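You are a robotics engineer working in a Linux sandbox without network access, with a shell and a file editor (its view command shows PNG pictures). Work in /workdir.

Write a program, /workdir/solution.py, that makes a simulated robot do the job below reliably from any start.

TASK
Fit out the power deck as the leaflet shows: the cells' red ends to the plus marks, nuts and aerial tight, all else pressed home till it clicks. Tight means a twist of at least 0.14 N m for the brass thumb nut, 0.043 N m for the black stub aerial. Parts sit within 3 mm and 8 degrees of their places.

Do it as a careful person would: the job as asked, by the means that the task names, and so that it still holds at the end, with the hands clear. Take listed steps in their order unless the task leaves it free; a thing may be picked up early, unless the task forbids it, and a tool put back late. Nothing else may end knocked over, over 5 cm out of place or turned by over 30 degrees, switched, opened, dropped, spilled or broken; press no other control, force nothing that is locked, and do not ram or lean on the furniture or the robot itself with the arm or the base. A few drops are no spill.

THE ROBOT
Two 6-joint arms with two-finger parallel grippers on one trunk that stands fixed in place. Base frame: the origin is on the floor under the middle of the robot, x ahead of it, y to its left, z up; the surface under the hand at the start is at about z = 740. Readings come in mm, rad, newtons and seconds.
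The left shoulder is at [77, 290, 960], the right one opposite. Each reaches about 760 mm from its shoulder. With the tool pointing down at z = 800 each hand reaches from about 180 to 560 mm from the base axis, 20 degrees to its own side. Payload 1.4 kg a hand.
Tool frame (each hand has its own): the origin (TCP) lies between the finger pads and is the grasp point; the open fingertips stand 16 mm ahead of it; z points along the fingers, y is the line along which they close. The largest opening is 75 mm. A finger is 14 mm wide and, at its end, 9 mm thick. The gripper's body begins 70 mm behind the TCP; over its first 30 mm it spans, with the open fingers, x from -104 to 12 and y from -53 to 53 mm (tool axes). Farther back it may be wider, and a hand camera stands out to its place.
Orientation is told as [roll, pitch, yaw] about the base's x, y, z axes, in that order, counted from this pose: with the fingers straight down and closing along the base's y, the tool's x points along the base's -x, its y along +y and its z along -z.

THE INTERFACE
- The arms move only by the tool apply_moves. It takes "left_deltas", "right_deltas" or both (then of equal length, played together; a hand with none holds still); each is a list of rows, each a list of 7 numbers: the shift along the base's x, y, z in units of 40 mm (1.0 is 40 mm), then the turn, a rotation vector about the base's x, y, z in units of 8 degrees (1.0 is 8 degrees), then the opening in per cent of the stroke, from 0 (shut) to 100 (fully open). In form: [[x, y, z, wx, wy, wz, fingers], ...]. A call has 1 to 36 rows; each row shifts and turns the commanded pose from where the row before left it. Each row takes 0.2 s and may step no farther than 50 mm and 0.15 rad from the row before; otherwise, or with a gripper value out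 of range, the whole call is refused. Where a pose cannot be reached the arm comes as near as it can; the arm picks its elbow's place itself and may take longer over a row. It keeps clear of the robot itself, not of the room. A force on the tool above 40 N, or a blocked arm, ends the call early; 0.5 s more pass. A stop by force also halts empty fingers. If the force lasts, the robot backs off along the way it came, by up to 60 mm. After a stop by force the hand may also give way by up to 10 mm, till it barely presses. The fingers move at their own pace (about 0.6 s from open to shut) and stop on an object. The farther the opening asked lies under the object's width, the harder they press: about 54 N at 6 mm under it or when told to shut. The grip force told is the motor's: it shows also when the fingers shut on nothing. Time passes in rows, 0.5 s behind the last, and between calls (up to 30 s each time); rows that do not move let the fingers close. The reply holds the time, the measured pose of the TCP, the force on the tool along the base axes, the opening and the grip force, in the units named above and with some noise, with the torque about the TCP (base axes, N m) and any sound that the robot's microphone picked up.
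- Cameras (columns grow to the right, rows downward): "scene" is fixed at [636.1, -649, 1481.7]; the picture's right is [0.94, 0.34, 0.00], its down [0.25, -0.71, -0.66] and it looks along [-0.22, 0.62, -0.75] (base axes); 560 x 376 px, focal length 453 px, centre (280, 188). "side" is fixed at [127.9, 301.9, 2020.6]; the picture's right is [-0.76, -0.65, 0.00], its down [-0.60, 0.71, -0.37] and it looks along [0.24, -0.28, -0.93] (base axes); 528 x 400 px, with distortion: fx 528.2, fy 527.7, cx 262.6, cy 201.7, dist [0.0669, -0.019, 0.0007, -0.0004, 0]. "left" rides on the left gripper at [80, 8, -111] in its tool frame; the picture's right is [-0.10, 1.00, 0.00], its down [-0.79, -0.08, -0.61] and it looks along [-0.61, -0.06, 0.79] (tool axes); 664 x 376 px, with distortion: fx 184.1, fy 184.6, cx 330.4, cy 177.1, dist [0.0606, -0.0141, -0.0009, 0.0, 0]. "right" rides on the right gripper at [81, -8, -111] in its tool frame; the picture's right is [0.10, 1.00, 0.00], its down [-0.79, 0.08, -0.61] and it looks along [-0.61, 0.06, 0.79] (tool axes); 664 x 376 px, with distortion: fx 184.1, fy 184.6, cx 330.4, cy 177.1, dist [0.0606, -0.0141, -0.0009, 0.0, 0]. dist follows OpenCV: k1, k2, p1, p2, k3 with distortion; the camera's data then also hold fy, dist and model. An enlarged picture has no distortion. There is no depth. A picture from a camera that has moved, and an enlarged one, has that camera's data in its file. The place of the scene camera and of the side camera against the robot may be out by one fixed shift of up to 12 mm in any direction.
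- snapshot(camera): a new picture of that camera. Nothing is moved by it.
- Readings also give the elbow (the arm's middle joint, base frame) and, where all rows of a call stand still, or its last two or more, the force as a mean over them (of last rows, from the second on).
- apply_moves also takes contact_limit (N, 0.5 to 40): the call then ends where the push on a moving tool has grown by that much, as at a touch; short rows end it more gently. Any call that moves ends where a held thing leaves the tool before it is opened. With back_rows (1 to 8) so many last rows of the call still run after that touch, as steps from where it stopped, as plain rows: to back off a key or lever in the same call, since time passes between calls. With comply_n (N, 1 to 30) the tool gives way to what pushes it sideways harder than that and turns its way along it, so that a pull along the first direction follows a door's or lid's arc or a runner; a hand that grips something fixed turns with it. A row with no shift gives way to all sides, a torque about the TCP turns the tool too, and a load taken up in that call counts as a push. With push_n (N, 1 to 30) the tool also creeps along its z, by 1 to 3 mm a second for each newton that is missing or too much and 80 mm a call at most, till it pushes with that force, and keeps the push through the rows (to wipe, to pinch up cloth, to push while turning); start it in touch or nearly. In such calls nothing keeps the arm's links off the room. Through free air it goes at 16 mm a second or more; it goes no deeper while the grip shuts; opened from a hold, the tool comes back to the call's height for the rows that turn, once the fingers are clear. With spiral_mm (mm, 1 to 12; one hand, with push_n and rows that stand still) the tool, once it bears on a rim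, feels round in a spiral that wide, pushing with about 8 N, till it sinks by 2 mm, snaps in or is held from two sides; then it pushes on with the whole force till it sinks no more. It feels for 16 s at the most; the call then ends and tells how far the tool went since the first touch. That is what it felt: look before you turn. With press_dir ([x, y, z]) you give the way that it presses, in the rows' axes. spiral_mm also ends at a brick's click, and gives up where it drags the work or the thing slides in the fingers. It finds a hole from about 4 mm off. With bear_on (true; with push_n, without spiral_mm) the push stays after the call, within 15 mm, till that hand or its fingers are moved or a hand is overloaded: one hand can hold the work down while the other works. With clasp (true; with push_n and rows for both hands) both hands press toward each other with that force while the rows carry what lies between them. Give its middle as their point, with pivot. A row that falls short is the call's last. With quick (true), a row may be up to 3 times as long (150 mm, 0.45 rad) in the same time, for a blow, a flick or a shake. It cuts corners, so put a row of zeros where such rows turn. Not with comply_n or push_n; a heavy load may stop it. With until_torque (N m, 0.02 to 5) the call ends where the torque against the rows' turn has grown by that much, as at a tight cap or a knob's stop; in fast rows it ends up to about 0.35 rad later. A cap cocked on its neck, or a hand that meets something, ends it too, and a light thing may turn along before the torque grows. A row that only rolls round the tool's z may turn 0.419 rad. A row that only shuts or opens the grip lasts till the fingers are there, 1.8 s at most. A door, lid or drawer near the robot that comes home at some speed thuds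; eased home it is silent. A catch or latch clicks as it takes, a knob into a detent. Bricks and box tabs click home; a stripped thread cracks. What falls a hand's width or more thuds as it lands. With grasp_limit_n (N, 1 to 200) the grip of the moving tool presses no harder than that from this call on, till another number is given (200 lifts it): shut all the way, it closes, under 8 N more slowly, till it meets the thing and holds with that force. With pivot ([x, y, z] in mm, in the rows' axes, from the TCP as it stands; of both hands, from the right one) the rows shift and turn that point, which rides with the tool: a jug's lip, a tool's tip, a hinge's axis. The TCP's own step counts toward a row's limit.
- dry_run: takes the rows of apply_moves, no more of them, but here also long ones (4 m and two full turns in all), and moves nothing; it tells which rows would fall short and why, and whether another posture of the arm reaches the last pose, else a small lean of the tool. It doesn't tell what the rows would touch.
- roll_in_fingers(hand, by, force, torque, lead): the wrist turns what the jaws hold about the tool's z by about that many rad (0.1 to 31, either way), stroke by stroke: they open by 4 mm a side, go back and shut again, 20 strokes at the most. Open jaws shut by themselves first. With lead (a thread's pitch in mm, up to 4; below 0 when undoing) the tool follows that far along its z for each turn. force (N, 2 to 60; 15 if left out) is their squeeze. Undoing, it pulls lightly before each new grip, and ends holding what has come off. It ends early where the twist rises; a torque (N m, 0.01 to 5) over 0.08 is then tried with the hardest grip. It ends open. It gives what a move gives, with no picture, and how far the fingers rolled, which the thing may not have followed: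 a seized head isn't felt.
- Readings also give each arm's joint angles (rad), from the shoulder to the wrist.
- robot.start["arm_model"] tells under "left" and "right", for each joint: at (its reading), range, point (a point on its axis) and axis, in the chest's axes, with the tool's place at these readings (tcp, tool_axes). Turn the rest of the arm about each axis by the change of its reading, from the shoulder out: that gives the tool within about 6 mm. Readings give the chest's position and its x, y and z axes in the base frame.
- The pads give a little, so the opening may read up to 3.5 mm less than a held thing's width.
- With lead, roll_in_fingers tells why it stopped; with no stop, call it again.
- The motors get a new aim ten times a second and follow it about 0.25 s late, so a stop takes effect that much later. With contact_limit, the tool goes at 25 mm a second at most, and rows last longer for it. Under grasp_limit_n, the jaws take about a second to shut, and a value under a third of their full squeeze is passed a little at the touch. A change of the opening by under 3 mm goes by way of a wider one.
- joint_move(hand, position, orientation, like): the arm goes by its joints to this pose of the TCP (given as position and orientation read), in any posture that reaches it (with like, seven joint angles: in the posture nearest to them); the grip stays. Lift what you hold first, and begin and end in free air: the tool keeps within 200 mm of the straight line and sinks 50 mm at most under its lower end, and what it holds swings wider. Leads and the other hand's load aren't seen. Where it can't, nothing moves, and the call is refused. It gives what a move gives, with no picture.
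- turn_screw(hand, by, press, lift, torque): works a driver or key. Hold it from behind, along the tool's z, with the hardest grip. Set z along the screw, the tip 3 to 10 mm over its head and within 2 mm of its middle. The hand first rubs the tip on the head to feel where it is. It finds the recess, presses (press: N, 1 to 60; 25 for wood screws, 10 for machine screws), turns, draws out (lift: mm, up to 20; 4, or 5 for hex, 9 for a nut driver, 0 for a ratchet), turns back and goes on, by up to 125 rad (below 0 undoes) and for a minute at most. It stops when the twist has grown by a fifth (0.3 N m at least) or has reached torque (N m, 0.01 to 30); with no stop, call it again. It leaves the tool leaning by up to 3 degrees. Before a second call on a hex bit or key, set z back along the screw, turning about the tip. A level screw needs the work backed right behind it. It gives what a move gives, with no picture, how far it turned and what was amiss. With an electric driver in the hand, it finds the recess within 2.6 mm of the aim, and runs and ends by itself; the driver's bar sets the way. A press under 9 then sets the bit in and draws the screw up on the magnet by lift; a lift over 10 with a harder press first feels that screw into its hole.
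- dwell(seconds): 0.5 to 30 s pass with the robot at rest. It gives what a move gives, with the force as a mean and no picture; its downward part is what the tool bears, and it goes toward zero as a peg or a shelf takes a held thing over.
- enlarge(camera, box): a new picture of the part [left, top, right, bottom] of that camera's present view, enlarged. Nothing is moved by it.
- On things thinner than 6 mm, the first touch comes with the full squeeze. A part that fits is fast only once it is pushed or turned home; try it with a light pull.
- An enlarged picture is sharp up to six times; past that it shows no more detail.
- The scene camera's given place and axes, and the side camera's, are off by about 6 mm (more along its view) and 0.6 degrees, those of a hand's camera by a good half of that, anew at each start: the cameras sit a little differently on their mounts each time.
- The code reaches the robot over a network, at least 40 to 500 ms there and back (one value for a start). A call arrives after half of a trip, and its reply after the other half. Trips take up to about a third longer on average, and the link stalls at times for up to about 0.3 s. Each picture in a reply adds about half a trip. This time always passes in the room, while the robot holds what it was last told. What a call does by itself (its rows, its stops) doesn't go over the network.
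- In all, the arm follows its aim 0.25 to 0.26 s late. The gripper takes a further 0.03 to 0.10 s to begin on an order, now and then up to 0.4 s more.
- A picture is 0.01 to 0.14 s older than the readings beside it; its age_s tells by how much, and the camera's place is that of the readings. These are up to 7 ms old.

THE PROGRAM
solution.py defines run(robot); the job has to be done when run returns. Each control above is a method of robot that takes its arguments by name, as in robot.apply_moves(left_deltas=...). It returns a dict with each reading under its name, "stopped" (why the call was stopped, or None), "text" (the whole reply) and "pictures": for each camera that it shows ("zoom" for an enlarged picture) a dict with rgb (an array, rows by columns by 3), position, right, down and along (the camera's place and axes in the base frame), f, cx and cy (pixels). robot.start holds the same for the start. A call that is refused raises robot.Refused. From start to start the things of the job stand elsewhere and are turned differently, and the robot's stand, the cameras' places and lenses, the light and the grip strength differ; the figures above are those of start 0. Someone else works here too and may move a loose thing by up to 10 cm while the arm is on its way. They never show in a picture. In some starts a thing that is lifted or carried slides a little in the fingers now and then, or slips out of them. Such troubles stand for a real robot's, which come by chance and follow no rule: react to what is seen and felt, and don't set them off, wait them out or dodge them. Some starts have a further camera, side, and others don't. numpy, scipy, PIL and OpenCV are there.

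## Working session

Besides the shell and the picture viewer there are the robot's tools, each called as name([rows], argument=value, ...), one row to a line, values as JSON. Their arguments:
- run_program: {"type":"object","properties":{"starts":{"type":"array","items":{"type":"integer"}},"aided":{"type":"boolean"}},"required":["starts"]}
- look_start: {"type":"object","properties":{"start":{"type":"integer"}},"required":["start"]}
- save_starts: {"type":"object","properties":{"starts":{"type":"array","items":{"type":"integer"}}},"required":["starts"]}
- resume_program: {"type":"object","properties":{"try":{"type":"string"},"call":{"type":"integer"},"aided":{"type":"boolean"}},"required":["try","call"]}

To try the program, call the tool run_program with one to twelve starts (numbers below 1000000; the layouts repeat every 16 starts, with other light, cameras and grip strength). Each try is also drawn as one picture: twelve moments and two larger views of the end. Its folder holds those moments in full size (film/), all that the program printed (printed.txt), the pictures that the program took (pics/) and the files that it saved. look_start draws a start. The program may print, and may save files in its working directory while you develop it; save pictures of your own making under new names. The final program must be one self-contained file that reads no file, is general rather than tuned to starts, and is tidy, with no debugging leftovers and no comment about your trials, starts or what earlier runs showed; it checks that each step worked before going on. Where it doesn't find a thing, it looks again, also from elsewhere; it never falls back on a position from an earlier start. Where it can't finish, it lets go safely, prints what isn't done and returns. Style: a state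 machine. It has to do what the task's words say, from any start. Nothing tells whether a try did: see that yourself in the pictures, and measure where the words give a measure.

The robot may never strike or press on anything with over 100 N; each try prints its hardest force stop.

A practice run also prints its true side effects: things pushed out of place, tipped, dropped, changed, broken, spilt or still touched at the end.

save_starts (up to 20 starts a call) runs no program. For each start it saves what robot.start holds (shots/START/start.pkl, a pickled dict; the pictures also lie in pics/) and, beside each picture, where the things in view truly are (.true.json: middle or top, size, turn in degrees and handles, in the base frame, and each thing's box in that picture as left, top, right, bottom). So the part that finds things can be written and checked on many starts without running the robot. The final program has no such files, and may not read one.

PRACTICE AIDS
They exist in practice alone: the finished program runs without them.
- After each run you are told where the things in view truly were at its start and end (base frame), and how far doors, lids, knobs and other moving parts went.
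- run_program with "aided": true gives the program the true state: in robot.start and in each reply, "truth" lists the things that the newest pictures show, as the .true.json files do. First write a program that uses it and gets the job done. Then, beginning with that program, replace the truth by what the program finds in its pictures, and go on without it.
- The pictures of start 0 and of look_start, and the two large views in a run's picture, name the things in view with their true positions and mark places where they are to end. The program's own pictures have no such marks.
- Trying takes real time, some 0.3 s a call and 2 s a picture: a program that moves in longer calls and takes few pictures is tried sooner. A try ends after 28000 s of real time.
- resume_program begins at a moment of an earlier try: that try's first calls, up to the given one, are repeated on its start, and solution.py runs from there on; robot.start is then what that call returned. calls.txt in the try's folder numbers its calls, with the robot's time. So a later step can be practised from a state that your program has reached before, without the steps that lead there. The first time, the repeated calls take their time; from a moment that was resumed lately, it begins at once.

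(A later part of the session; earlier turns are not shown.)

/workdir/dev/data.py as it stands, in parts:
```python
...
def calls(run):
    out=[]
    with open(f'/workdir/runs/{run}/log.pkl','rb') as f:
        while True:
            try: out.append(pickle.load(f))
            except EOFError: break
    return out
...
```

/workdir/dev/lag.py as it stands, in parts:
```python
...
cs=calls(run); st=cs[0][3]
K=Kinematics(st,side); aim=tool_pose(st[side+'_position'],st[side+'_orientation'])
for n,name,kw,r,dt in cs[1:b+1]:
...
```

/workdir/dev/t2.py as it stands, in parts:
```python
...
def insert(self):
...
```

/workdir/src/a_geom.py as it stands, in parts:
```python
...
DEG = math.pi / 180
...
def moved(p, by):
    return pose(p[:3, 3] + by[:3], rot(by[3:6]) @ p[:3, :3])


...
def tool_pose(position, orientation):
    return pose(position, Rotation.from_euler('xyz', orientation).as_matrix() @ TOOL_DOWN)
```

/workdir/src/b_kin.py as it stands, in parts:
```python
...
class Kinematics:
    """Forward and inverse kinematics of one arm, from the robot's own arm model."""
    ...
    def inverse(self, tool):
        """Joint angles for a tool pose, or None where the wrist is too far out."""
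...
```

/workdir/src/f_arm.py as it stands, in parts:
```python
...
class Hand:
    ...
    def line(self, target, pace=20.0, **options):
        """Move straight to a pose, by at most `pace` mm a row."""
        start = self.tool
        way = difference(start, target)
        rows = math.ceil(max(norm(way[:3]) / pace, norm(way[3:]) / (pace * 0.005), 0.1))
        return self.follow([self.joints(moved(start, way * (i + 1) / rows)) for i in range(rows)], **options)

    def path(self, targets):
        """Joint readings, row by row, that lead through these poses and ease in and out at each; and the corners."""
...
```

```bash
cd /workdir; cat src/k_job.py; cat dev/t2.py dev/x_run.py dev/wrap.py dev/log.py dev/mk.sh dev/st.py dev/show.sh dev/c.py dev/plan.py
```

```text
# ---------------------------------------------------------------------------
# The job, as a state machine: each state is a method that returns the next
# ---------------------------------------------------------------------------

class Job:

    def __init__(self, robot):
        self.robot, self.bench = robot, None
        self.hands = [Hand(robot, side) for side in ('left', 'right')]
        self.postures = [(kind, kind.usual) for kind in (*KINDS, STAND)]
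        self.kind = self.thing = self.move = self.focus = self.sought = None
        self.tries = self.stagings = self.searches = 0
        self.slant, self.seats, self.mishaps = 0.0, [], []

    def travel(self, hand, target):
        """Bring a hand to a pose by a safe way, once the other is out of the way."""
        for other in self.hands:
            if other is not hand and norm(other.tool[:3, 3] - other.home[:3, 3]) > 40:
                other.swing(*route(other, self.bench.obstacles(), other.home))
        hand.swing(*route(hand, self.bench.obstacles(), target))

    def look_at(self, point, slant=0.0):
        """Observe the bench round a point with the hand that sees it best. Tells whether there was a place to look from."""
        obstacles = self.bench.obstacles()
        options = [(*viewpoint(hand, obstacles, point, slant), hand) for hand in self.hands if len(hand.model.sightings) > 4]
        _, tool, hand = min(options, key=lambda option: option[0] + 60 * (norm(option[2].tool - option[2].home) < 40))
        if tool is None:
            return False
        hand.opening = 12
        self.travel(hand, tool)
        self.bench.observe(hand, point, [(kind, posture) for kind, posture in self.postures if self.bench.loose_count(kind)])
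        return True

    def spot_deck(self, hand):
        """Search what a hand's camera shows for the deck; its pose, or None."""
        picture, rough = hand.look(apply(hand.tool, [-45, 0, 220]), 950), []
        cues = Cues(picture, 3, 10, hand.blockers())
        for pixel in np.mgrid[30:picture.size[0]:60, 30:picture.size[1]:60].reshape(2, -1).T:
            place = ground(picture, hand.camera, pixel)
            if place[0] > 200 and min(norm((place - other.kinematics.foot)[:2]) for other in self.hands) < 540:
                rough.append(DECK.usual.match(cues, hand.camera, pixel))
        for score, where in sorted(rough, key=lambda match: -match[0])[:2]:
            if score:
                picture = hand.look(where[:3, 3], 500)
                guesses = [inv(hand.camera) @ where @ pose(turn=rot_z(flip)) for flip in (0, math.pi)]
                fits = [locate(picture, DECK.shape, guess, np.linalg.inv(spread(guess, 15, [3, 3, 5])), hand.blockers())
                        for guess in guesses]
                worse, fit = sorted(fits, key=lambda fit: fit.score)
                log('deck', hand.side, worse.score, fit.score, fit.count)  # dev
                if fit.score > max(0.62, worse.score + 0.08) and fit.count > 300:
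                    deck = level(hand.camera @ fit.pose, DECK_Z)
                    hand.model.learn(hand.q, hand.sense, deck, fit.pose, fit.doubt(0.25, 0.08))
                    return deck
        return None

    # ----- states that get to know the bench -----

    def find_deck(self):
        for azimuth in (None, 0.6, 0.0, -0.6, 1.0):
            for hand in sorted(self.hands, key=lambda hand: abs(hand.tool[1, 3])):
                if azimuth is not None:
                    facing = pose(hand.kinematics.foot, rot_z(-azimuth * np.sign(hand.kinematics.foot[1])))
                    hand.swing(facing @ pose([290, 0, 990], TOOL_DOWN))
                deck = self.spot_deck(hand)
                if deck is not None:
                    self.bench = Bench(deck)
                    return self.calibrate
                if azimuth is not None:
                    hand.swing(hand.home)
        return self.give_up('the deck was not found')

    def calibrate(self):
        bench = self.bench
        for hand in self.hands:
            for opening in (46, 26):
                hand.grip(opening)
                hand.sight(hand.look(apply(hand.tool, [0, 0, 10]), 80), fingertips(hand.gap), np.eye(4), on_tool=True)
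            poses = calibration_poses(hand, bench)
            for _ in range(min(len(poses), 14)):
                gains = [information_gain(hand, bench.deck, tool) - 0.002 * norm((tool - hand.tool)[:3, 3]) for tool in poses]
                self.travel(hand, poses.pop(int(np.argmax(gains))))
                picture = hand.look(bench.deck[:3, 3], 340)
                if hand.sight(picture, bench.assembly, bench.deck, hand.blockers()):
                    hand.balance = hand.balance * white_balance(picture, DECK.shape, inv(hand.camera) @ bench.deck) ** 0.6
                if len(hand.model.sightings) >= 10:
                    break
            log('errors', hand.side, len(poses), hand.balance, hand.model.errors / np.where(hand.model.SPREAD > 1, 1, DEG))  # dev
        if all(len(hand.model.sightings) <= 4 for hand in self.hands):
            return self.give_up('the cameras could not be set by the deck')
        self.focus, self.sought = bench.deck[:3, 3], {kind: bench.loose_count(kind) for kind in KINDS}
        return self.survey

    def survey(self):
        """Look over the bench, outward from where it was last, till what is sought is found."""
        bench = self.bench
        missing = [kind for kind in self.sought if sum(t.quality > SURE for t in bench.loose(kind)) < self.sought[kind]]
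        if not missing:
            return self.choose
        for thing in (t for kind in missing for t in bench.loose(kind) if t.quality <= SURE and not t.examined):
            thing.examined = True
            self.look_at(thing.middle)
            return self.survey
        distance = np.linalg.norm(bench.places - bench.deck[:3, 3], axis=2)
        reach = np.min([np.linalg.norm((bench.places - hand.kinematics.foot)[..., :2], axis=2) for hand in self.hands], 0)
        wanted = ndimage.binary_opening(~bench.seen & (distance < 500) & (reach < 680) & (bench.places[..., 0] > 180), np.ones((3, 3)))
        if not wanted.any():
            return self.choose
        worth = wanted * np.exp(-np.linalg.norm(bench.places - self.focus, axis=2) / 120)
        worth = ndimage.gaussian_filter(worth, (16, 8), mode='constant')
        best = np.unravel_index(worth.argmax(), worth.shape)
        self.look_at(bench.places[best], self.slant)
        if (bench.seen & wanted).sum() < 100:
            bench.seen[max(best[0] - 25, 0):best[0] + 26, max(best[1] - 15, 0):best[1] + 16] = True
        return self.survey

    def search(self):
        """Start a new survey for a part that is not where it was thought to be, each time from another side."""
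        self.searches += 1
        if self.searches > 4:
            return self.give_up(f'the {self.kind.name} was not found')
        self.sought, self.slant = {self.kind: 1}, (0.0, 0.6, -0.6, 0.0)[self.searches - 1]
        self.bench.seen[:] = False
        return self.survey

    # ----- states that fit one part -----

    def missing(self):
        """The leaflet's steps, without what is done."""
        done = [(part.kind, tuple(part.pose[:3, 3])) for part in self.bench.fitted] if self.bench else []
        steps = [[(kind, seat) for kind, seat in step if (kind, tuple(seat)) not in done] for step in LEAFLET]
        return [step for step in steps if step]

    def choose(self):
        steps = self.missing()
        if not steps:
            return self.finish
        self.kind = steps[0][0][0]
        self.seats = [seat for kind, seat in steps[0] if kind is self.kind]
        things = self.bench.loose(self.kind)
        if not things:
            return self.search
        self.focus = things[0].middle
        self.look_at(self.focus, self.slant)
        things = [t for t in self.bench.loose(self.kind) if t.quality > (SURE if self.searches < 2 else 0.4)]
        if not things:
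            return self.search
        self.thing = min(things, key=lambda thing: norm(thing.middle - self.focus))
        self.thing.pose = self.thing.settled().pose
        return self.plan

    def plan(self):
        self.tries += 1
        if self.tries > 12:
            return self.give_up(f'the {self.kind.name} would not go in')
        hands = [hand for hand in self.hands if len(hand.model.sightings) > 4]
        self.move = Planner(self.bench, hands, self.thing, self.seats, self.mishaps).first_move(2.0 * self.stagings)
        if self.move is None:
            return self.give_up(f'the {self.kind.name} is out of reach')
        m = self.move; log('plan', self.kind.name, m.hand.side, 'tilt', m.grasp.tilt / DEG, 'cost', m.cost, 'seat', m.seat, 'spare', m.grasp.spare, 'width', m.grasp.width, untwist(inv(m.grasp.tool))[:3])  # dev
        return self.approach

    def approach(self):
        """Bring the open fingers near the part and measure it from there."""
        bench, move, hand, thing = self.bench, self.move, self.move.hand, self.thing
        hand.opening = move.grasp.opening
        self.travel(hand, move.start @ move.grasp.tool @ pose([0, 0, -36]))
        view, _ = bench.view(hand, thing.middle, 70 + 2 * thing.kind.radius)
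        others = [other.blocker(view.camera) for other in bench.things if other is not thing and other.near(thing, 20)]
        match = Match(view, Thing(thing.kind, move.start), others, search=True)
        log('close', match.agreement, match.fit.score, difference(move.start, match.thing.pose) / [1, 1, 1, DEG, DEG, DEG], 'lowest', thing.kind.lowest(match.thing.pose) - TABLE_Z)  # dev
        if match.agreement < 0.35:
            self.mishaps.append((hand, move.start @ move.grasp.tool))
            return self.choose
        thing.pose = move.start = match.thing.settled().pose
        return self.pick

    def pick(self):
        move, hand, grasp = self.move, self.move.hand, self.move.grasp
        target = move.start @ grasp.tool
        hand.settle(target @ pose([0, 0, -16]), within=0.8)
        hand.advance(target, 6)
        short = apply(inv(hand.tool), target[:3, 3])
        if short[2] < 3:
            hand.grip(0)
        log('pick', 'short', short, 'gap', hand.gap, hand.force)  # dev
        if not grasp.width - 4.5 < hand.gap < grasp.width + 2:
            self.mishaps.append((hand, target))
            hand.grip(grasp.opening)
            hand.line(target @ pose([0, 0, -36]))
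            return self.choose
        hand.held = Thing(self.kind, inv(grasp.held))
        self.bench.things.remove(self.thing)
        hand.shift([0, 0, 30], pace=10)
        return self.carry

    def carry(self):
        move, hand = self.move, self.move.hand
        rise = 14 + (self.kind.entry if move.seat is not None else 4)
        self.travel(hand, shifted(move.goal, [0, 0, rise]) @ inv(hand.held.pose))
        return self.align if move.seat is not None else self.put_down

    def measure_held(self, hand, point, doubt):
        """Measure the held part between the fingers, and the hand against the deck. Tells whether the part showed."""
        bench, tool = self.bench, hand.tool
        view, sighted = bench.view(hand, point, 75 + 1.2 * self.kind.radius, deck_hides=False)
        tool = hand.tool
        covariance = np.linalg.inv(spread(tool, [doubt, 0.4, doubt], [1, (3 if self.kind.fold else 0.7) * doubt, 1]))
        lever = motion_at((tool @ hand.held.pose)[:3, 3] - apply(tool, [0, 0, 10]))
        match = Match(view, Thing(self.kind, tool @ hand.held.pose, lever @ covariance @ lever.T), search=True)
        log('held', match.agreement, match.fit.score, difference(hand.held.pose, inv(tool) @ match.thing.pose) / [1, 1, 1, DEG, DEG, DEG], hand.gap)  # dev
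        if match.agreement > 0.3:
            hand.held.pose = inv(tool) @ match.thing.pose
        return match.agreement > 0.3

    def put_down(self):
        move, hand = self.move, self.move.hand
        self.measure_held(hand, apply(hand.tool @ hand.held.pose, self.kind.middle), 2)
        hand.advance(shifted(move.goal, [0, 0, -4]) @ inv(hand.held.pose), 4)
        thing = Thing(self.kind, hand.tool @ hand.held.pose)
        log('down', self.kind.lowest(thing.pose) - TABLE_Z)  # dev
        hand.held = None
        hand.grip(move.grasp.width + 2 * RELEASE_PLAY + 2)
        hand.shift([0, 0, 35], pace=10)
        self.bench.things.append(thing)
        self.stagings += 1
        return self.choose

    def align(self):
        """Bring the part squarely over its seat, by what the camera shows of both."""
        move, hand = self.move, self.move.hand
        above = shifted(move.goal, [0, 0, self.kind.entry + 3.5])
        for doubt in (2, 1, 1, 1):
            self.measure_held(hand, apply(above, self.kind.middle * [1, 1, 0.5]), doubt)
            miss = difference(hand.tool @ hand.held.pose, above)
            log('align', miss / [1, 1, 1, DEG, DEG, DEG])  # dev
            if norm(miss[:2]) < 0.5 and abs(miss[2]) < 2.5 and norm(miss[3:]) < min(2 * DEG, 0.5 / self.kind.radius):
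                break
            hand.settle(above @ inv(hand.held.pose), within=0.3)
        return self.insert

    def offset(self):
        """How far the held part is from its goal."""
        hand = self.move.hand
        return difference(self.move.goal, hand.tool @ hand.held.pose)

    def seated(self):
        self.bench.set_fitted(self.bench.fitted + [Thing(self.kind, inv(self.bench.deck) @ self.move.goal)])
        self.bench.fitted[-1].pose[:3, 3] = self.move.seat
        self.tries = self.stagings = self.searches = 0
        self.slant, self.mishaps = 0.0, []
        return self.choose

    def finish(self):
        for hand in self.hands:
            hand.swing(*route(hand, self.bench.obstacles(), hand.home))

    def give_up(self, why):
        print('not done:', why)
def said(r): return [l[:60] for l in r['text'].split('\n') if not l.startswith(('left','right','chest','t:'))]
def rep(self,tag):
    hand=self.move.hand; D=self.bench.deck[:3,:3]
    o=self.offset(); lag=difference(hand.reading,hand.aim)
    log('  ',tag,o[:3]@D,o[3:]@D/DEG,'F',np.array(hand.reply.get(hand.side+'_mean force',hand.force))@D,'lag',lag[:3]@D,'gap',hand.gap,said(hand.reply) or '')
def insert(self):
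    move,hand,K=self.move,self.move.hand,self.kind
    target=shifted(move.goal,[0,0,-1])@inv(hand.held.pose)
    met=hand.advance(target,5); rep(self,'advance %s'%met)
    for radius in (2.5,4):
        if self.offset()[2]>K.entry-(2.5 if K.fold else 1.3):
            hand.stir(radius); rep(self,'stir')
            met=hand.advance(target,5); rep(self,'advance %s'%met)
    if K.fold:
        for F in ((4,) if K is BOARD else (5,9,13,18,24,30)):
            c=hand.press(F); rep(self,'push %d'%F)
            if c: break
    else:
        screw(self)
    hand.held=None; hand.grip(move.grasp.width+5,grasp_limit_n=200); rep2=hand.gap
    hand.line(shifted(hand.tool,[0,0,20+K.shape.corners[:,2].max()*0.75]),pace=8)
    result(self)
    return self.seated
def result(self,z=0):
    move,hand,K=self.move,self.move.hand,self.kind
    view,_=self.bench.view(hand,apply(move.goal,K.middle),75+1.2*K.radius,deck_hides=False)
    m=Match(view,Thing(K,shifted(move.goal,[0,0,z]),np.linalg.inv(spread(np.eye(4),[.5,.5,3],2))),[(self.bench.assembly,inv(view.camera)@self.bench.deck,-0.3)],search=True)
    o=difference(move.goal,m.thing.pose); log('  result',K.name,m.agreement,o[:3]@self.bench.deck[:3,:3],o[3:]/DEG)
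    return o
def screw(self):
    move,hand,K=self.move,self.move.hand,self.kind
    obstacles=self.bench.obstacles(); opening=round(move.grasp.width+7)
    tool0=hand.tool; axis=move.goal[:3,3]; yaw0=yaw_of(tool0)
    level_z=axis[2]+(27.7 if K is NUT else 29)
    def at(a,dz=0): return pose([*axis[:2],level_z+dz],rot_z(yaw0+math.pi+a)@TOOL_DOWN)
    ok=lambda a: hand.model.margin(at(a))>0.12 and obstacles.clearance(gripper(opening),at(a))[0]>0.5
    lo=hi=0.0
    while lo>-4 and ok(lo-0.1): lo-=0.1
    while hi<4 and ok(hi+0.1): hi+=0.1
    log('  span',lo,hi)
    def tell(tag):
        lag=difference(hand.reading,hand.aim); r=hand.reply
        log('  ',tag,'a %.3f'%wrap(yaw_of(hand.tool)-yaw0),'lag',lag[:3],'%.4f'%lag[5],'T',r[hand.side+'_wrist_torque'],'F',hand.force,'gap',hand.gap,r[hand.side+'_grip_force'],said(r) or '')
    def arc(poses,**o): return hand.follow([hand.joints(p) for p in poses],**o)
    about=pose((hand.tool@hand.held.pose)[:3,3])
    n=int(-lo/0.12)
    hand.shift([0,0,-2],grasp_limit_n=15)
    if n: arc([shifted(about@pose(turn=rot_z(-0.12*(i+1)))@inv(about)@tool0,[0,0,-2]) for i in range(n)],until_torque=0.1); tell('first')
    a=-0.12*n; total=-a; hand.shift([0,0,1.5]); held=hand.held; hand.held=None; dz=hand.tool[2,3]-level_z
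    for stroke in range(24):
        hand.grip(opening)
        n=math.ceil(abs(hi-a)/0.13)+1
        arc([at(a+(hi-a)*(i+1)/n,dz*(1-(i+1)/n)) for i in range(n)]); dz=0
        if stroke%2==0: o=result(self,2); log('   total',total)
        hand.grip(0,grasp_limit_n=15); tell('grip')
        n=math.ceil((hi-lo)/0.12)
        r=arc([at(hi+(lo-hi)*(i+1)/n,-1.5) for i in range(n)],until_torque=0.08 if K is NUT else 0.04); tell('stroke')
        a=lo+wrap(yaw_of(hand.tool)-yaw0-lo-2)+2; total+=hi-a
        if r['stopped'] and a>lo+0.5 and total>4:
            hand.grip(0,grasp_limit_n=200); tell('hard')
            for k in range(12):
                arc([at(a-0.03*(k+1),-1)],rest=1); tell('step')
                if abs(hand.reply[hand.side+'_wrist_torque'][2])>(0.25 if K is NUT and self.move.seat[0]<0 else 0.9 if K is NUT else 0.5) or 'crack' in hand.reply['text']: break
            a=a-0.03*(k+1)
            if k<11 or abs(hand.reply[hand.side+'_wrist_torque'][2])>0.15: break
    log('   total',total); hand.held=held
Job.insert=insert
def step(self,state):
    try: return state()
    except (Blocked,Dropped) as e:
        log('TROUBLE',repr(e)); self.troubles=getattr(self,'troubles',0)+1
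        for h in self.hands:
            if h.held: h.held=None; h.grip(h.gap+8,grasp_limit_n=200); h.shift([0,0,40])
        return self.choose if self.troubles<4 else None
Job.step=step
LEAFLET[5]=LEAFLET[5][2:]; KINDS.remove(RED_FUSE); KINDS.remove(BLUE_FUSE); KINDS+=[RED_FUSE,BLUE_FUSE]
# dev driver: logs states, keeps a pickled job for resume_program
import io as _io, os as _os, zlib as _zlib, base64 as _b64
class _P(_pickle.Pickler):
    def persistent_id(s, o):
        if isinstance(o, Logged): return ('robot',)
        if isinstance(o, Kind): return ('kind', o.name)
        if isinstance(o, Shape): return ('shape',)
        if isinstance(o, Posture): return ('none',)
        if isinstance(o, type) and o.__module__ == __name__: return ('class', o.__name__)
        if isinstance(o, np.ndarray) and o.dtype == np.uint8 and o.ndim == 3: return ('zeros', o.shape)
    def reducer_override(s, o):
        return NotImplemented
def _dump(job, state):
    b = _io.BytesIO(); places = job.bench.places; job.bench.places = None
    _P(b).dump((job, state.__name__)); job.bench.places = places
    with open('states.pkl', 'ab') as f: _pickle.dump((_R[0].n - 1, state.__name__, getattr(job.kind, 'name', None), _zlib.compress(b.getvalue())), f)
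def _load(robot, blob):
    kinds = {k.name: k for k in globals().values() if isinstance(k, Kind)}
    class U(_pickle.Unpickler):
        def persistent_load(s, p):
            return robot if p[0] == 'robot' else kinds[p[1]] if p[0] == 'kind' else globals()[p[1]] if p[0] == 'class' else np.zeros(p[1], np.uint8) if p[0] == 'zeros' else None
    job, name = U(_io.BytesIO(_zlib.decompress(blob))).load()
    job.bench.places = Bench(job.bench.deck).places; job.bench.set_fitted(job.bench.fitted)
    fresh = Job.__new__(Job); fresh.__dict__.update(_fresh(robot, job)); fresh.__dict__.update({k: v for k, v in job.__dict__.items() if k != 'postures'})
    return fresh, name
def _fresh(robot, job):
    global Hand
    H = Hand; Hand = lambda r, s: None
    try: return Job(robot).__dict__
    finally: Hand = H
RESUME = None
def _begin(robot):
    if RESUME is None:
        job = Job(robot); return job, job.find_deck
    job, name = _load(robot, _b64.b64decode(RESUME)); return job, getattr(job, name)
def run(robot):
    job, state = _begin(robot)
    while state:
        if job.bench and state.__name__ not in ('survey',): _dump(job, state)
        if state.__name__ == 'choose': log('== choose  t', max(h.reply['t'] for h in job.hands))
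        state = job.step(state) if hasattr(job, 'step') else state()
_run = run
def run(robot):
    import traceback
    try: _run(robot if isinstance(robot, Logged) else Logged(robot))
    except Exception as e: log(traceback.format_exc()); print('CRASH', repr(e)[:100])
    log('cpu', _time.process_time())


# ---- development only ----
import pickle as _pickle, time as _time
np.set_printoptions(precision=2, suppress=True, linewidth=200)
_LOG = None; _R = [None]
def log(*a):
    global _LOG
    if _LOG is None: _LOG = open('dbg.txt', 'w', buffering=1)
    if a and isinstance(a[0], str) and a[0] == 'sight':
        _, h, fit, guess = a; d = difference(guess, fit.pose)
        if fit.count: d = motion_at(fit.pose[:3, :3] @ fit.outline.points.mean(0)) @ d
        a = ('sight', h.side, 'score %.2f' % fit.score, fit.count, d[:3], d[3:] / DEG)
    print(_R[0].n - 1 if _R[0] else '', *[round(x, 2) if isinstance(x, float) else x for x in a], file=_LOG)
def keep(tag, **things):
    with open('keep.pkl', 'ab') as f: _pickle.dump((_R[0].n - 1, tag, things), f)
class Logged:
    def __init__(self, robot):
        self._r = robot; self.Refused = robot.Refused; self.start = robot.start; self.log = []; self.n = 0
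        self.f = open('log.pkl', 'wb'); _R[0] = self
        self._put('start', {}, robot.start, 0)
    def _put(self, name, kw, r, dt):
        r2 = dict(r); r2['pictures'] = {c: {k: v for k, v in p.items() if k != 'rgb'} for c, p in r.get('pictures', {}).items()}
        _pickle.dump((self.n, name, kw, r2, dt), self.f); self.f.flush(); self.n += 1
    def __getattr__(self, name):
        def call(**kw):
            t = _time.time()
            r = getattr(self._r, name)(**kw)
            self._put(name, kw, r, _time.time() - t)
            return r
        return call
#!/bin/bash
# mk.sh [dev files...] : build solution.py from src (+ dev wrappers)
cd /workdir; cat src/[a-z]_*.py > solution.py; if [ $# -gt 0 ]; then cat dev/log.py "$@" >> solution.py; fi; python3 -m py_compile solution.py && wc -l solution.py
import sys,glob,pickle; sys.path.insert(0,'/workdir/dev')
from data import *
for f in sorted(glob.glob('/workdir/src/[a-z]_*.py')): exec(compile(open(f).read(),f,'exec'))
exec(open('/workdir/dev/log.py').read()); exec(open('/workdir/dev/x_run.py').read())
def log(*a):
    if VERBOSE and not (isinstance(a[0],str) and a[0]=='sight'): print(*a)
VERBOSE=True
def states(run):
    out=[]
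    with open(f'/workdir/runs/{run}/states.pkl','rb') as f:
        while True:
            try: out.append(pickle.load(f))
            except EOFError: break
    return out
def job_at(run,call,name=None):
    s=[s for s in states(run) if s[0]<=call and name in (None,s[1])][-1]; print('state',s[:3])
    return _load(None,s[3])[0]
def picture_at(run,n,balance=1.0,P={}):
    if run not in P: P[run]=pictures(run)
    m=dict(P[run][n]['meta']); m['rgb']=rgb(P[run][n]); return Picture(m,balance)
def overlay(p,items,name='/workdir/pics/m.png',scale=1.5):
    im=cv2.resize(p.rgb.clip(0,255).astype(np.uint8),None,fx=scale,fy=scale,interpolation=cv2.INTER_CUBIC)
    for k,(shape,where) in enumerate(items):
        o=Outline(p,shape,where)
        if len(o):
            for x,y in (o.project(where)[1]+.5)*scale: cv2.circle(im,(int(x),int(y)),0,[(255,0,255),(0,255,0),(255,255,0)][k%3],1)
    if name: cv2.imwrite(name,im[:,:,::-1])
    return im
#!/bin/bash
# show.sh run from to [grep -v pattern]
awk -v a=$2 -v b=$3 '$1>=a && $1<=b' /workdir/runs/$1/dbg.txt | grep -v "route.*\[0\]" | grep -Ev "${4:-zzzz}" | sed -E 's/ +/ /g; s/stopped in row ([0-9]+) \((left|right) hand\): the force on the tool changed.*/STOP \1/' | cut -c1-${W:-200}
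import sys; sys.path.insert(0,'/workdir/dev')
from data import *
np.set_printoptions(precision=2,suppress=True,linewidth=200)
cs=calls(sys.argv[1])
for n,name,kw,r,dt in cs[int(sys.argv[2]):int(sys.argv[3])+1]:
    if name=='enlarge': print(n,'pic'); continue
    side='left' if 'left_deltas' in kw else 'right'; rows=np.array(kw[side+'_deltas'])
    print(n,side[0],len(rows),'d',rows[:,:3].sum(0)*40,'open %.0f'%(rows[-1,6]*.75),{k:v for k,v in kw.items() if 'deltas' not in k and k!='press_dir'},'->',r[side+'_position'],'F',r[side+'_contact_force'],'gap',r[side+'_finger_gap'],r[side+'_grip_force'],(r['stopped'] or '')[:70],r.get('heard',''))
exec(open('/workdir/dev/base.py').read())
def log(*a): pass
DK[11]=DK[4]=(330,-10,-90)
class R: pass
def world(n):
    r=R(); r.start=pickle.load(open(f'/workdir/shots/{n}/start.pkl','rb')); hands=[Hand(r,s) for s in('left','right')]
    x,y,a=DK[n]; b=Bench(pose([x,y,748],rot_z(a*DEG))); L=apply(inv(b.deck),b.places)
    b.ceiling[(L[...,1]<280)&(L[...,1]>-140)&(L[...,0]>-310)&(L[...,0]<330)]=0
    for t in LAY[n]:
        if t['name'] in NAMES:
            K=NAMES[t['name']]; p=pose([*t['centre'][:2],TABLE_Z],rot_z(t['yaw']*DEG))@K.usual.rest
            if K is CELL: p[2,3]+=t['foot_top_z'][0]-740
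            b.things.append(Thing(K,p)); b.ceiling[np.linalg.norm((b.places-t['centre'])[...,:2],axis=2)<K.radius+40]=0
    b.things.append(Thing(REST,shifted(b.things[0].pose,[0,0,-10])))
    return b,hands
if __name__=='__main__':
  for n in map(int,sys.argv[1:]):
    b,hands=world(n); out=[]; t0=time.time()
    for step in LEAFLET:
        todo=list(step)
        while todo:
            K=todo[0][0]; th=b.loose(K)[0]; s=K.name.split()[-1][:4]+':'
            for k in range(3):
                m=Planner(b,hands,th,[p for kk,p in todo if kk is K],[]).first_move(3*k)
                if m is None: s+='NONE'; break
                ln=math.degrees(norm(rotvec(m.grasp.tool[:3,:3].T@m.grasp.held[:3,:3])))
                s+='%s%.0f%s(%.1f)'%(m.hand.side[0].upper(),m.grasp.tilt/DEG,'/%.0f'%ln if ln>1 else '',m.cost)
                if m.seat is not None: break
                th.pose=m.goal; s+='>'
            seat=m.seat if m and m.seat is not None else todo[0][1]
            todo=[(kk,p) for kk,p in todo if p is not seat]; b.things.remove(th); b.set_fitted(b.fitted+[Thing(K,pose(seat))]); out.append(s)
    print(n,' '.join(out),'%.0fs'%(time.time()-t0),flush=True)
```

View /workdir/pics/leaflet.png

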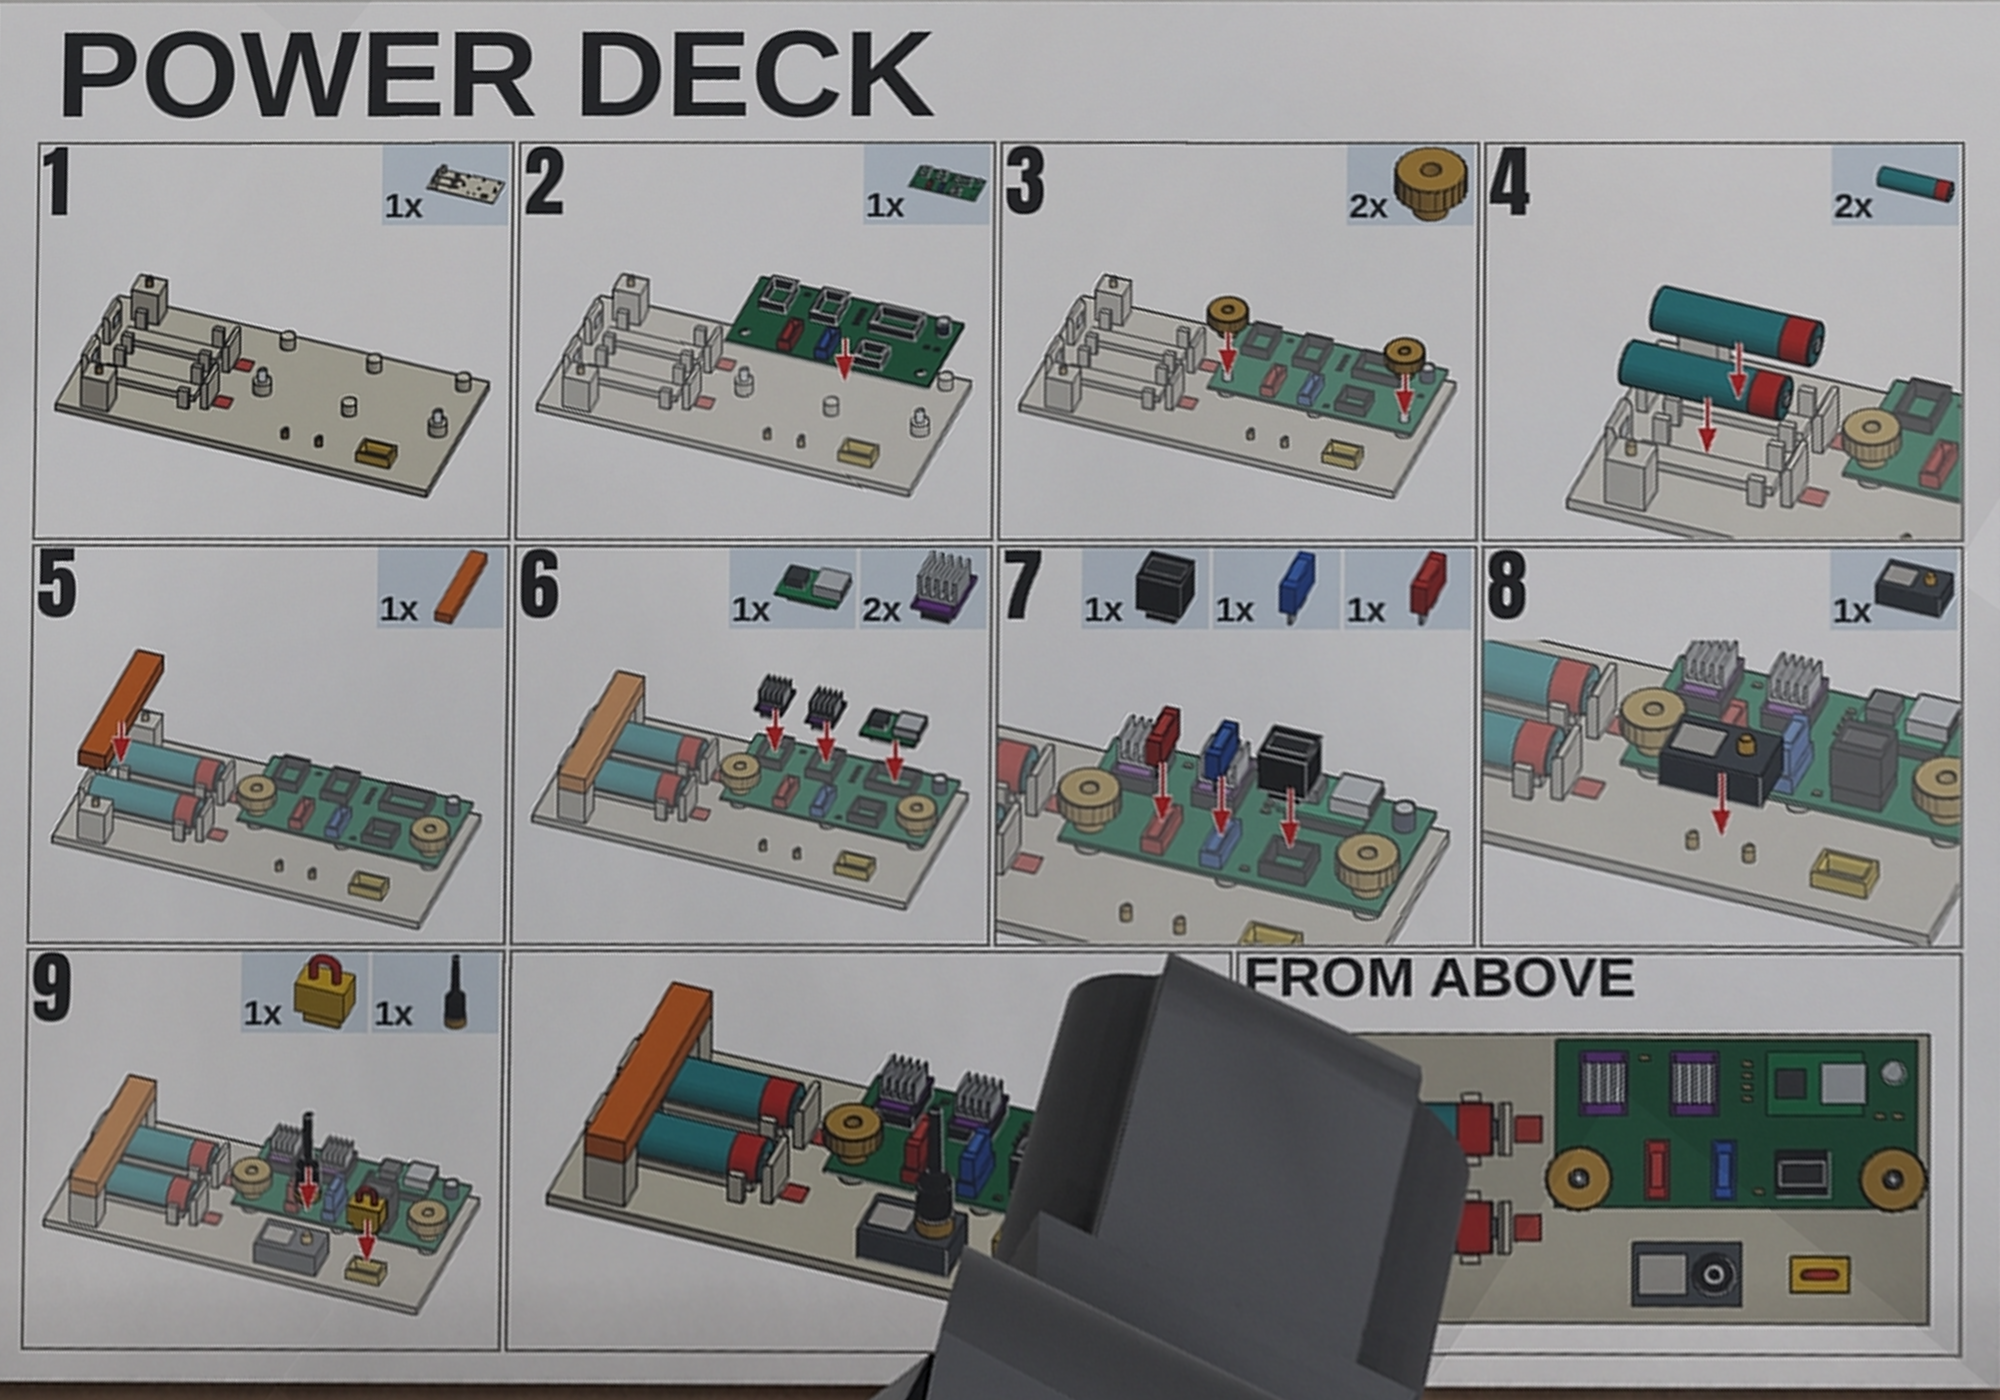

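View /workdir/start0/pics/000_scene.png

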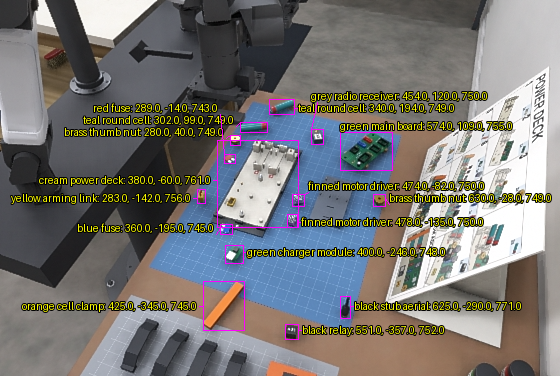

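```bash
cd /workdir; cat dev/data.py dev/base.py dev/ed.py; python3 - <<'E'
import sys; sys.path.insert(0,'dev')
from data import *
for run in ['017_start16','017_start17','017_start19','017_start22']:
    cs=calls(run); 
    pic=[dt for n,name,kw,r,dt in cs if name=='enlarge']
    mv=[(len(kw.get('left_deltas',kw.get('right_deltas'))),dt) for n,name,kw,r,dt in cs if name=='apply_moves']
    mv=np.array(mv); A=np.c_[np.ones(len(mv)),mv[:,0]]; print(run,len(cs),'t',cs[-1][3].get('t'),'pics',len(pic),sum(pic),'moves',len(mv),mv.sum(0),np.linalg.lstsq(A,mv[:,1],rcond=None)[0])
E
tail -n 1 runs/017_start*/dbg.txt; grep -h "== choose" runs/017_start22/dbg.txt
```

```text
import pickle,glob,re,json,cv2,numpy as np
def calls(run):
    out=[]
    with open(f'/workdir/runs/{run}/log.pkl','rb') as f:
        while True:
            try: out.append(pickle.load(f))
            except EOFError: break
    return out
def pictures(run):
    """dict call number -> dict(file, cam, meta, state(latest readings), truth)"""
    cs=calls(run); files=sorted((f for f in glob.glob(f'/workdir/runs/{run}/pics/*.png')),key=lambda f:(int(re.search(r'/(\d+)_[a-z]+.png',f).group(1)),f))
    start=[f for f in files if '/000_' in f]; files=[f for f in files if '/000_' not in f]
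    n=sum(1 for c in cs[1:] if c[3]['pictures']); files=files[len(files)-n:] if len(files)>n else files
    out={}; state={}; i=0
    for n,name,kw,r,dt in cs:
        if 'left_position' in r: state=r
        if n>0 and r['pictures'] and i<len(files):
            (c,m),=r['pictures'].items()
            out[n]=dict(file=files[i],cam=kw.get('camera'),meta=m,state=state,truth=r.get('truth'),n=n,run=run); i+=1
    return out
def rgb(p): return cv2.imread(p['file'])[:,:,::-1].copy()
def sheet(ims,cols,out='/workdir/pics/m.png',labels=None,scale=1):
    if scale!=1: ims=[cv2.resize(i,None,fx=scale,fy=scale,interpolation=cv2.INTER_AREA if scale<1 else cv2.INTER_CUBIC) for i in ims]
    h=max(i.shape[0] for i in ims); w=max(i.shape[1] for i in ims)
    W=np.zeros((h*((len(ims)+cols-1)//cols),w*cols,3),np.uint8)
    for k,i in enumerate(ims):
        y,x=(k//cols)*h,(k%cols)*w; W[y:y+i.shape[0],x:x+i.shape[1]]=i
        if labels: cv2.putText(W,str(labels[k]),(x+2,y+12),0,0.42,(255,255,0),1,cv2.LINE_AA)
    cv2.imwrite(out,W[:,:,::-1])
def kept(run,tag=None):
    out=[]
    with open(f'/workdir/runs/{run}/keep.pkl','rb') as f:
        while True:
            try: out.append(pickle.load(f))
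            except EOFError: break
    return [(n,d) for n,t,d in out if tag in (None,t)]
exec(open('/workdir/dev/v.py').read())
import json,time
LAY={int(k):v for k,v in json.load(open('/workdir/dev/layouts.json')).items()}
DK={n:(380,40,-90) for n in range(16)}; DK.update({0:(380,-60,-90),3:(330,-10,-90),6:(330,-110,-90),9:(380,-110,-90),10:(330,-10,-90),12:(346,262,-45),15:(330,-10,-90)})
NAMES={'green main board':BOARD,'brass thumb nut':NUT,'teal round cell':CELL,'orange cell clamp':CLAMP,'finned motor driver':DRIVER,'green charger module':CHARGER,'red fuse':RED_FUSE,'blue fuse':BLUE_FUSE,'black relay':RELAY,'grey radio receiver':RECEIVER,'black stub aerial':AERIAL,'yellow arming link':LINK}
KINDS=list(NAMES.values())+[STAND]
def truth(run,D):
    n=int(run.split('start')[1])%16; x,y,a=DK[n]; M=D@inv(pose([x,y,748],rot_z(a*DEG)))
    return [(NAMES[t['name']],apply(M,t['centre'])) for t in LAY[n] if t['name'] in NAMES]

def survey_view(run,n,k,P,bal={}):
    side=P[n]['cam']
    if (run,side) not in bal:
        for n2,k2 in kept(run,'survey'):
            if P[n2]['cam']==side:
                g=white_balance(pic(P[n2]),DECK.shape,inv(k2['camera'])@k2['D'])
                if (g!=1).any(): bal[run,side]=g; print(run,side,g); break
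    m=dict(P[n]['meta']); m['rgb']=rgb(P[n]); p=Picture(m,bal.get((run,side),1.0)); cam=k['camera']
    return View(p,cam,k['D'],[(Shape(gripper(12).solids[:8],50),inv(k['mount']),1.5),(DECK.shape,inv(cam)@k['D'],1.0)])
def sub(f,a,b,c=1):
    f='/workdir/'+f; s=open(f).read(); assert a in s,(f,a); open(f,'w').write(s.replace(a,b,c))
def between(f,a,b,new):
    f='/workdir/'+f; s=open(f).read(); i=s.index(a); j=s.index(b,i) if b else len(s); open(f,'w').write(s[:i]+new+s[j:])
017_start16 601 t None pics 168 190.10357022285461 moves 432 [5106.         1575.96173334] [1.07180883 0.21796716]
017_start17 350 t None pics 71 85.10163998603821 moves 278 [2354.          914.66804075] [1.29264698 0.23590152]
017_start19 567 t 1554.5 pics 143 183.0996174812317 moves 423 [3914.         1380.86582541] [1.33833607 0.20816292]
017_start22 424 t 1310.8 pics 80 99.75345373153687 moves 343 [3836.         1123.74185848] [1.23771235 0.1822749 ]
==> runs/017_start16/dbg.txt <==
600 cpu 438.72

==> runs/017_start17/dbg.txt <==
349 cpu 179.05

==> runs/017_start19/dbg.txt <==
566 cpu 341.84

==> runs/017_start22/dbg.txt <==
423 cpu 212.17
62 == choose  t 207.1
75 == choose  t 232.6
115 == choose  t 297.7
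213 == choose  t 583.9
365 == choose  t 1154.7
379 == choose  t 1206.5
380 == choose  t 1209.8
391 == choose  t 1232.3
393 == choose  t 1237.3
421 == choose  t 1293.9
```

```bash
cd /workdir; cat dev/lag.py dev/lag2.py; cat > dev/lag3.py <<'E'
exec(open('/workdir/dev/st.py').read())
import matplotlib; matplotlib.use('Agg'); import matplotlib.pyplot as plt
fig,ax=plt.subplots(4,6,figsize=(20,11))
for ri,run in enumerate(sys.argv[1:]):
    cs=calls(run); start=cs[0][3]
    for side in ('left','right'):
        K=Kinematics(start,side); rd=lambda r: tool_pose(r[side+'_position'],r[side+'_orientation'])
        aim=rd(start); ok=True; q0=K.inverse(aim); D=[]
        for n,name,kw,r,dt in cs[1:]:
            if side+'_deltas' not in kw: continue
            rows=np.array(kw[side+'_deltas']); a0=aim
            for row in rows: aim=moved(aim,np.r_[row[:3]*40,row[3:6]*8*DEG])
            if r['stopped'] or 'push_n' in kw: ok=False
            q=K.inverse(rd(r))
            if not ok and np.abs(rows[:,:3].sum(0)).max()>1.5 and not r['stopped']: aim=rd(r); ok='half'
            elif ok and K.inverse(aim) is not None and q is not None and q0 is not None: D.append(np.r_[q-q0,K.inverse(aim)-q,ok==True,r[side+'_position'][2]])
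            q0=q
        D=np.array(D)
        for j in range(6):
            s=D[:,12]>0
            ax[ri,j].plot(np.arcsinh(D[s,j]/0.002),D[s,6+j]*1000,'.',label=side); ax[ri,j].set_ylim(-20,20); ax[ri,j].grid(True); ax[ri,j].set_title(f'{run} J{j+1}')
plt.tight_layout(); plt.savefig('/workdir/pics/m.png',dpi=70)
E
python3 dev/lag3.py 017_start16 017_start17 017_start19 017_start22
```

```text
import sys; sys.path.insert(0,'/workdir/dev')
from base import *
from data import calls
np.set_printoptions(precision=2,suppress=True,linewidth=200)
run,side,a,b=sys.argv[1],sys.argv[2],int(sys.argv[3]),int(sys.argv[4])
cs=calls(run); st=cs[0][3]
K=Kinematics(st,side); aim=tool_pose(st[side+'_position'],st[side+'_orientation'])
for n,name,kw,r,dt in cs[1:b+1]:
    if name!='apply_moves': continue
    for row in kw.get(side+'_deltas',[]): aim=moved(aim,np.r_[np.array(row[:3])*40,np.array(row[3:6])*8*DEG])
    rd=tool_pose(r[side+'_position'],r[side+'_orientation']); q=K.inverse(rd); qa=K.inverse(aim)
    if n>=a: print(n,'%.1f'%r['t'],len(kw.get(side+'_deltas',[])),'q',q,'lagq',(qa-q)/DEG,'lag',difference(rd,aim)[:3],'F',r[side+'_contact_force'],'STOP'*bool(r['stopped']))
    if r['stopped'] and side+'_deltas' in kw: aim=rd
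import sys,glob,os; sys.path.insert(0,'/workdir/dev')
from base import *
from data import calls
np.set_printoptions(precision=2,suppress=True,linewidth=200)
for run in sorted(os.path.basename(r) for p in sys.argv[1:] for r in glob.glob('/workdir/runs/'+p+'*')):
  cs=calls(run); st=cs[0][3]
  for side in ('left','right'):
    K=Kinematics(st,side); last=st; ok=True; R=[]
    for n,name,kw,r,dt in cs[1:]:
        if name!='apply_moves': continue
        rows=np.array(kw.get(side+'_deltas',np.zeros((0,7))))
        good=not r['stopped'] and not ({'push_n','contact_limit','until_torque'}&set(kw)) and abs(r[side+'_contact_force'][2])<7
        if len(rows) and good and ok and np.abs(rows[:,:3]).sum()>0:
            e=np.array(r[side+'_position'])-last[side+'_position']-rows[:,:3].sum(0)*40
            R.append([r[side+'_joint angles'][3],norm(e),len(rows),norm(r[side+'_contact_force'][:2])])
        if len(rows): ok=good
        last=r
    R=np.array(R)
    if len(R): print(run,side[0],'F %.1f'%np.median(R[:,3]),' '.join('%.2f-: %4.1f(%2d)'%(a,np.sqrt(np.mean(R[m,1]**2)) if m.any() else 0,m.sum()) for a,b in zip((0,.5,.65,.8,1.1),(.5,.65,.8,1.1,3)) for m in [(R[:,0]>=a)&(R[:,0]<b)]))Traceback (most recent call last):
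  File "/workdir/dev/lag3.py", line 2, in <module>
    import matplotlib; matplotlib.use('Agg'); import matplotlib.pyplot as plt
    ^^^^^^^^^^^^^^^^^
ModuleNotFoundError: No module named 'matplotlib'
```

```bash
cd /workdir; cat > dev/plot.py <<'E'
import cv2,numpy as np
def panel(series,xl,yl,title='',w=300,h=230,lines=False):
    im=np.full((h,w,3),255,np.uint8); f=lambda x,y:(int((x-xl[0])/(xl[1]-xl[0])*(w-1)),int((1-(y-yl[0])/(yl[1]-yl[0]))*(h-1)))
    for y in np.linspace(*yl,5): cv2.line(im,f(xl[0],y),f(xl[1],y),(220,220,220)); cv2.putText(im,'%g'%y,(0,min(h-2,max(10,f(0,y)[1]))),0,.33,(90,90,90))
    for x in np.linspace(*xl,5): cv2.line(im,f(x,yl[0]),f(x,yl[1]),(220,220,220)); cv2.putText(im,'%g'%x,(min(w-20,f(x,0)[0]),h-12),0,.33,(90,90,90))
    C=[(200,0,0),(0,0,220),(0,150,0),(0,140,220),(150,0,150),(0,0,0),(150,150,0),(120,120,120)]
    for k,(X,Y) in enumerate(series):
        P=[f(x,y) for x,y in zip(X,Y)]
        for p in P: cv2.circle(im,p,1,C[k%8],-1)
        if lines and len(P)>1: cv2.polylines(im,[np.array(P,np.int32)],False,C[k%8])
    cv2.putText(im,title,(40,12),0,.4,(0,0,0)); cv2.rectangle(im,(0,0),(w-1,h-1),(0,0,0)); return im
def grid(ps,cols,out='/workdir/pics/m.png'):
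    ps=ps+[np.full_like(ps[0],255)]*(-len(ps)%cols)
    cv2.imwrite(out,np.vstack([np.hstack(ps[i:i+cols]) for i in range(0,len(ps),cols)]))
E
cat > dev/lag3.py <<'E'
exec(open('/workdir/dev/st.py').read()); from plot import *
ps=[]
for ri,run in enumerate(sys.argv[1:]):
    cs=calls(run); start=cs[0][3]; S=[]
    for side in ('left','right'):
        K=Kinematics(start,side); rd=lambda r: tool_pose(r[side+'_position'],r[side+'_orientation'])
        aim=rd(start); ok=True; q0=K.inverse(aim); D=[]
        for n,name,kw,r,dt in cs[1:]:
            if side+'_deltas' not in kw: continue
            rows=np.array(kw[side+'_deltas']); a0=aim
            for row in rows: aim=moved(aim,np.r_[row[:3]*40,row[3:6]*8*DEG])
            if r['stopped'] or 'push_n' in kw: ok=False
            q=K.inverse(rd(r))
            if ok and K.inverse(aim) is not None and q is not None and q0 is not None: D.append(np.r_[q-q0,K.inverse(aim)-q])
            q0=q
        S.append(np.array(D))
    for j in range(6): ps.append(panel([(np.arcsinh(D[:,j]/0.002),D[:,6+j]*1000) for D in S],(-8,8),(-12,12),f'{run[4:]} J{j+1}',260,200))
grid(ps,6)
E
python3 dev/lag3.py 017_start16 017_start17 017_start19 017_start22
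```

```text
(no output)
```

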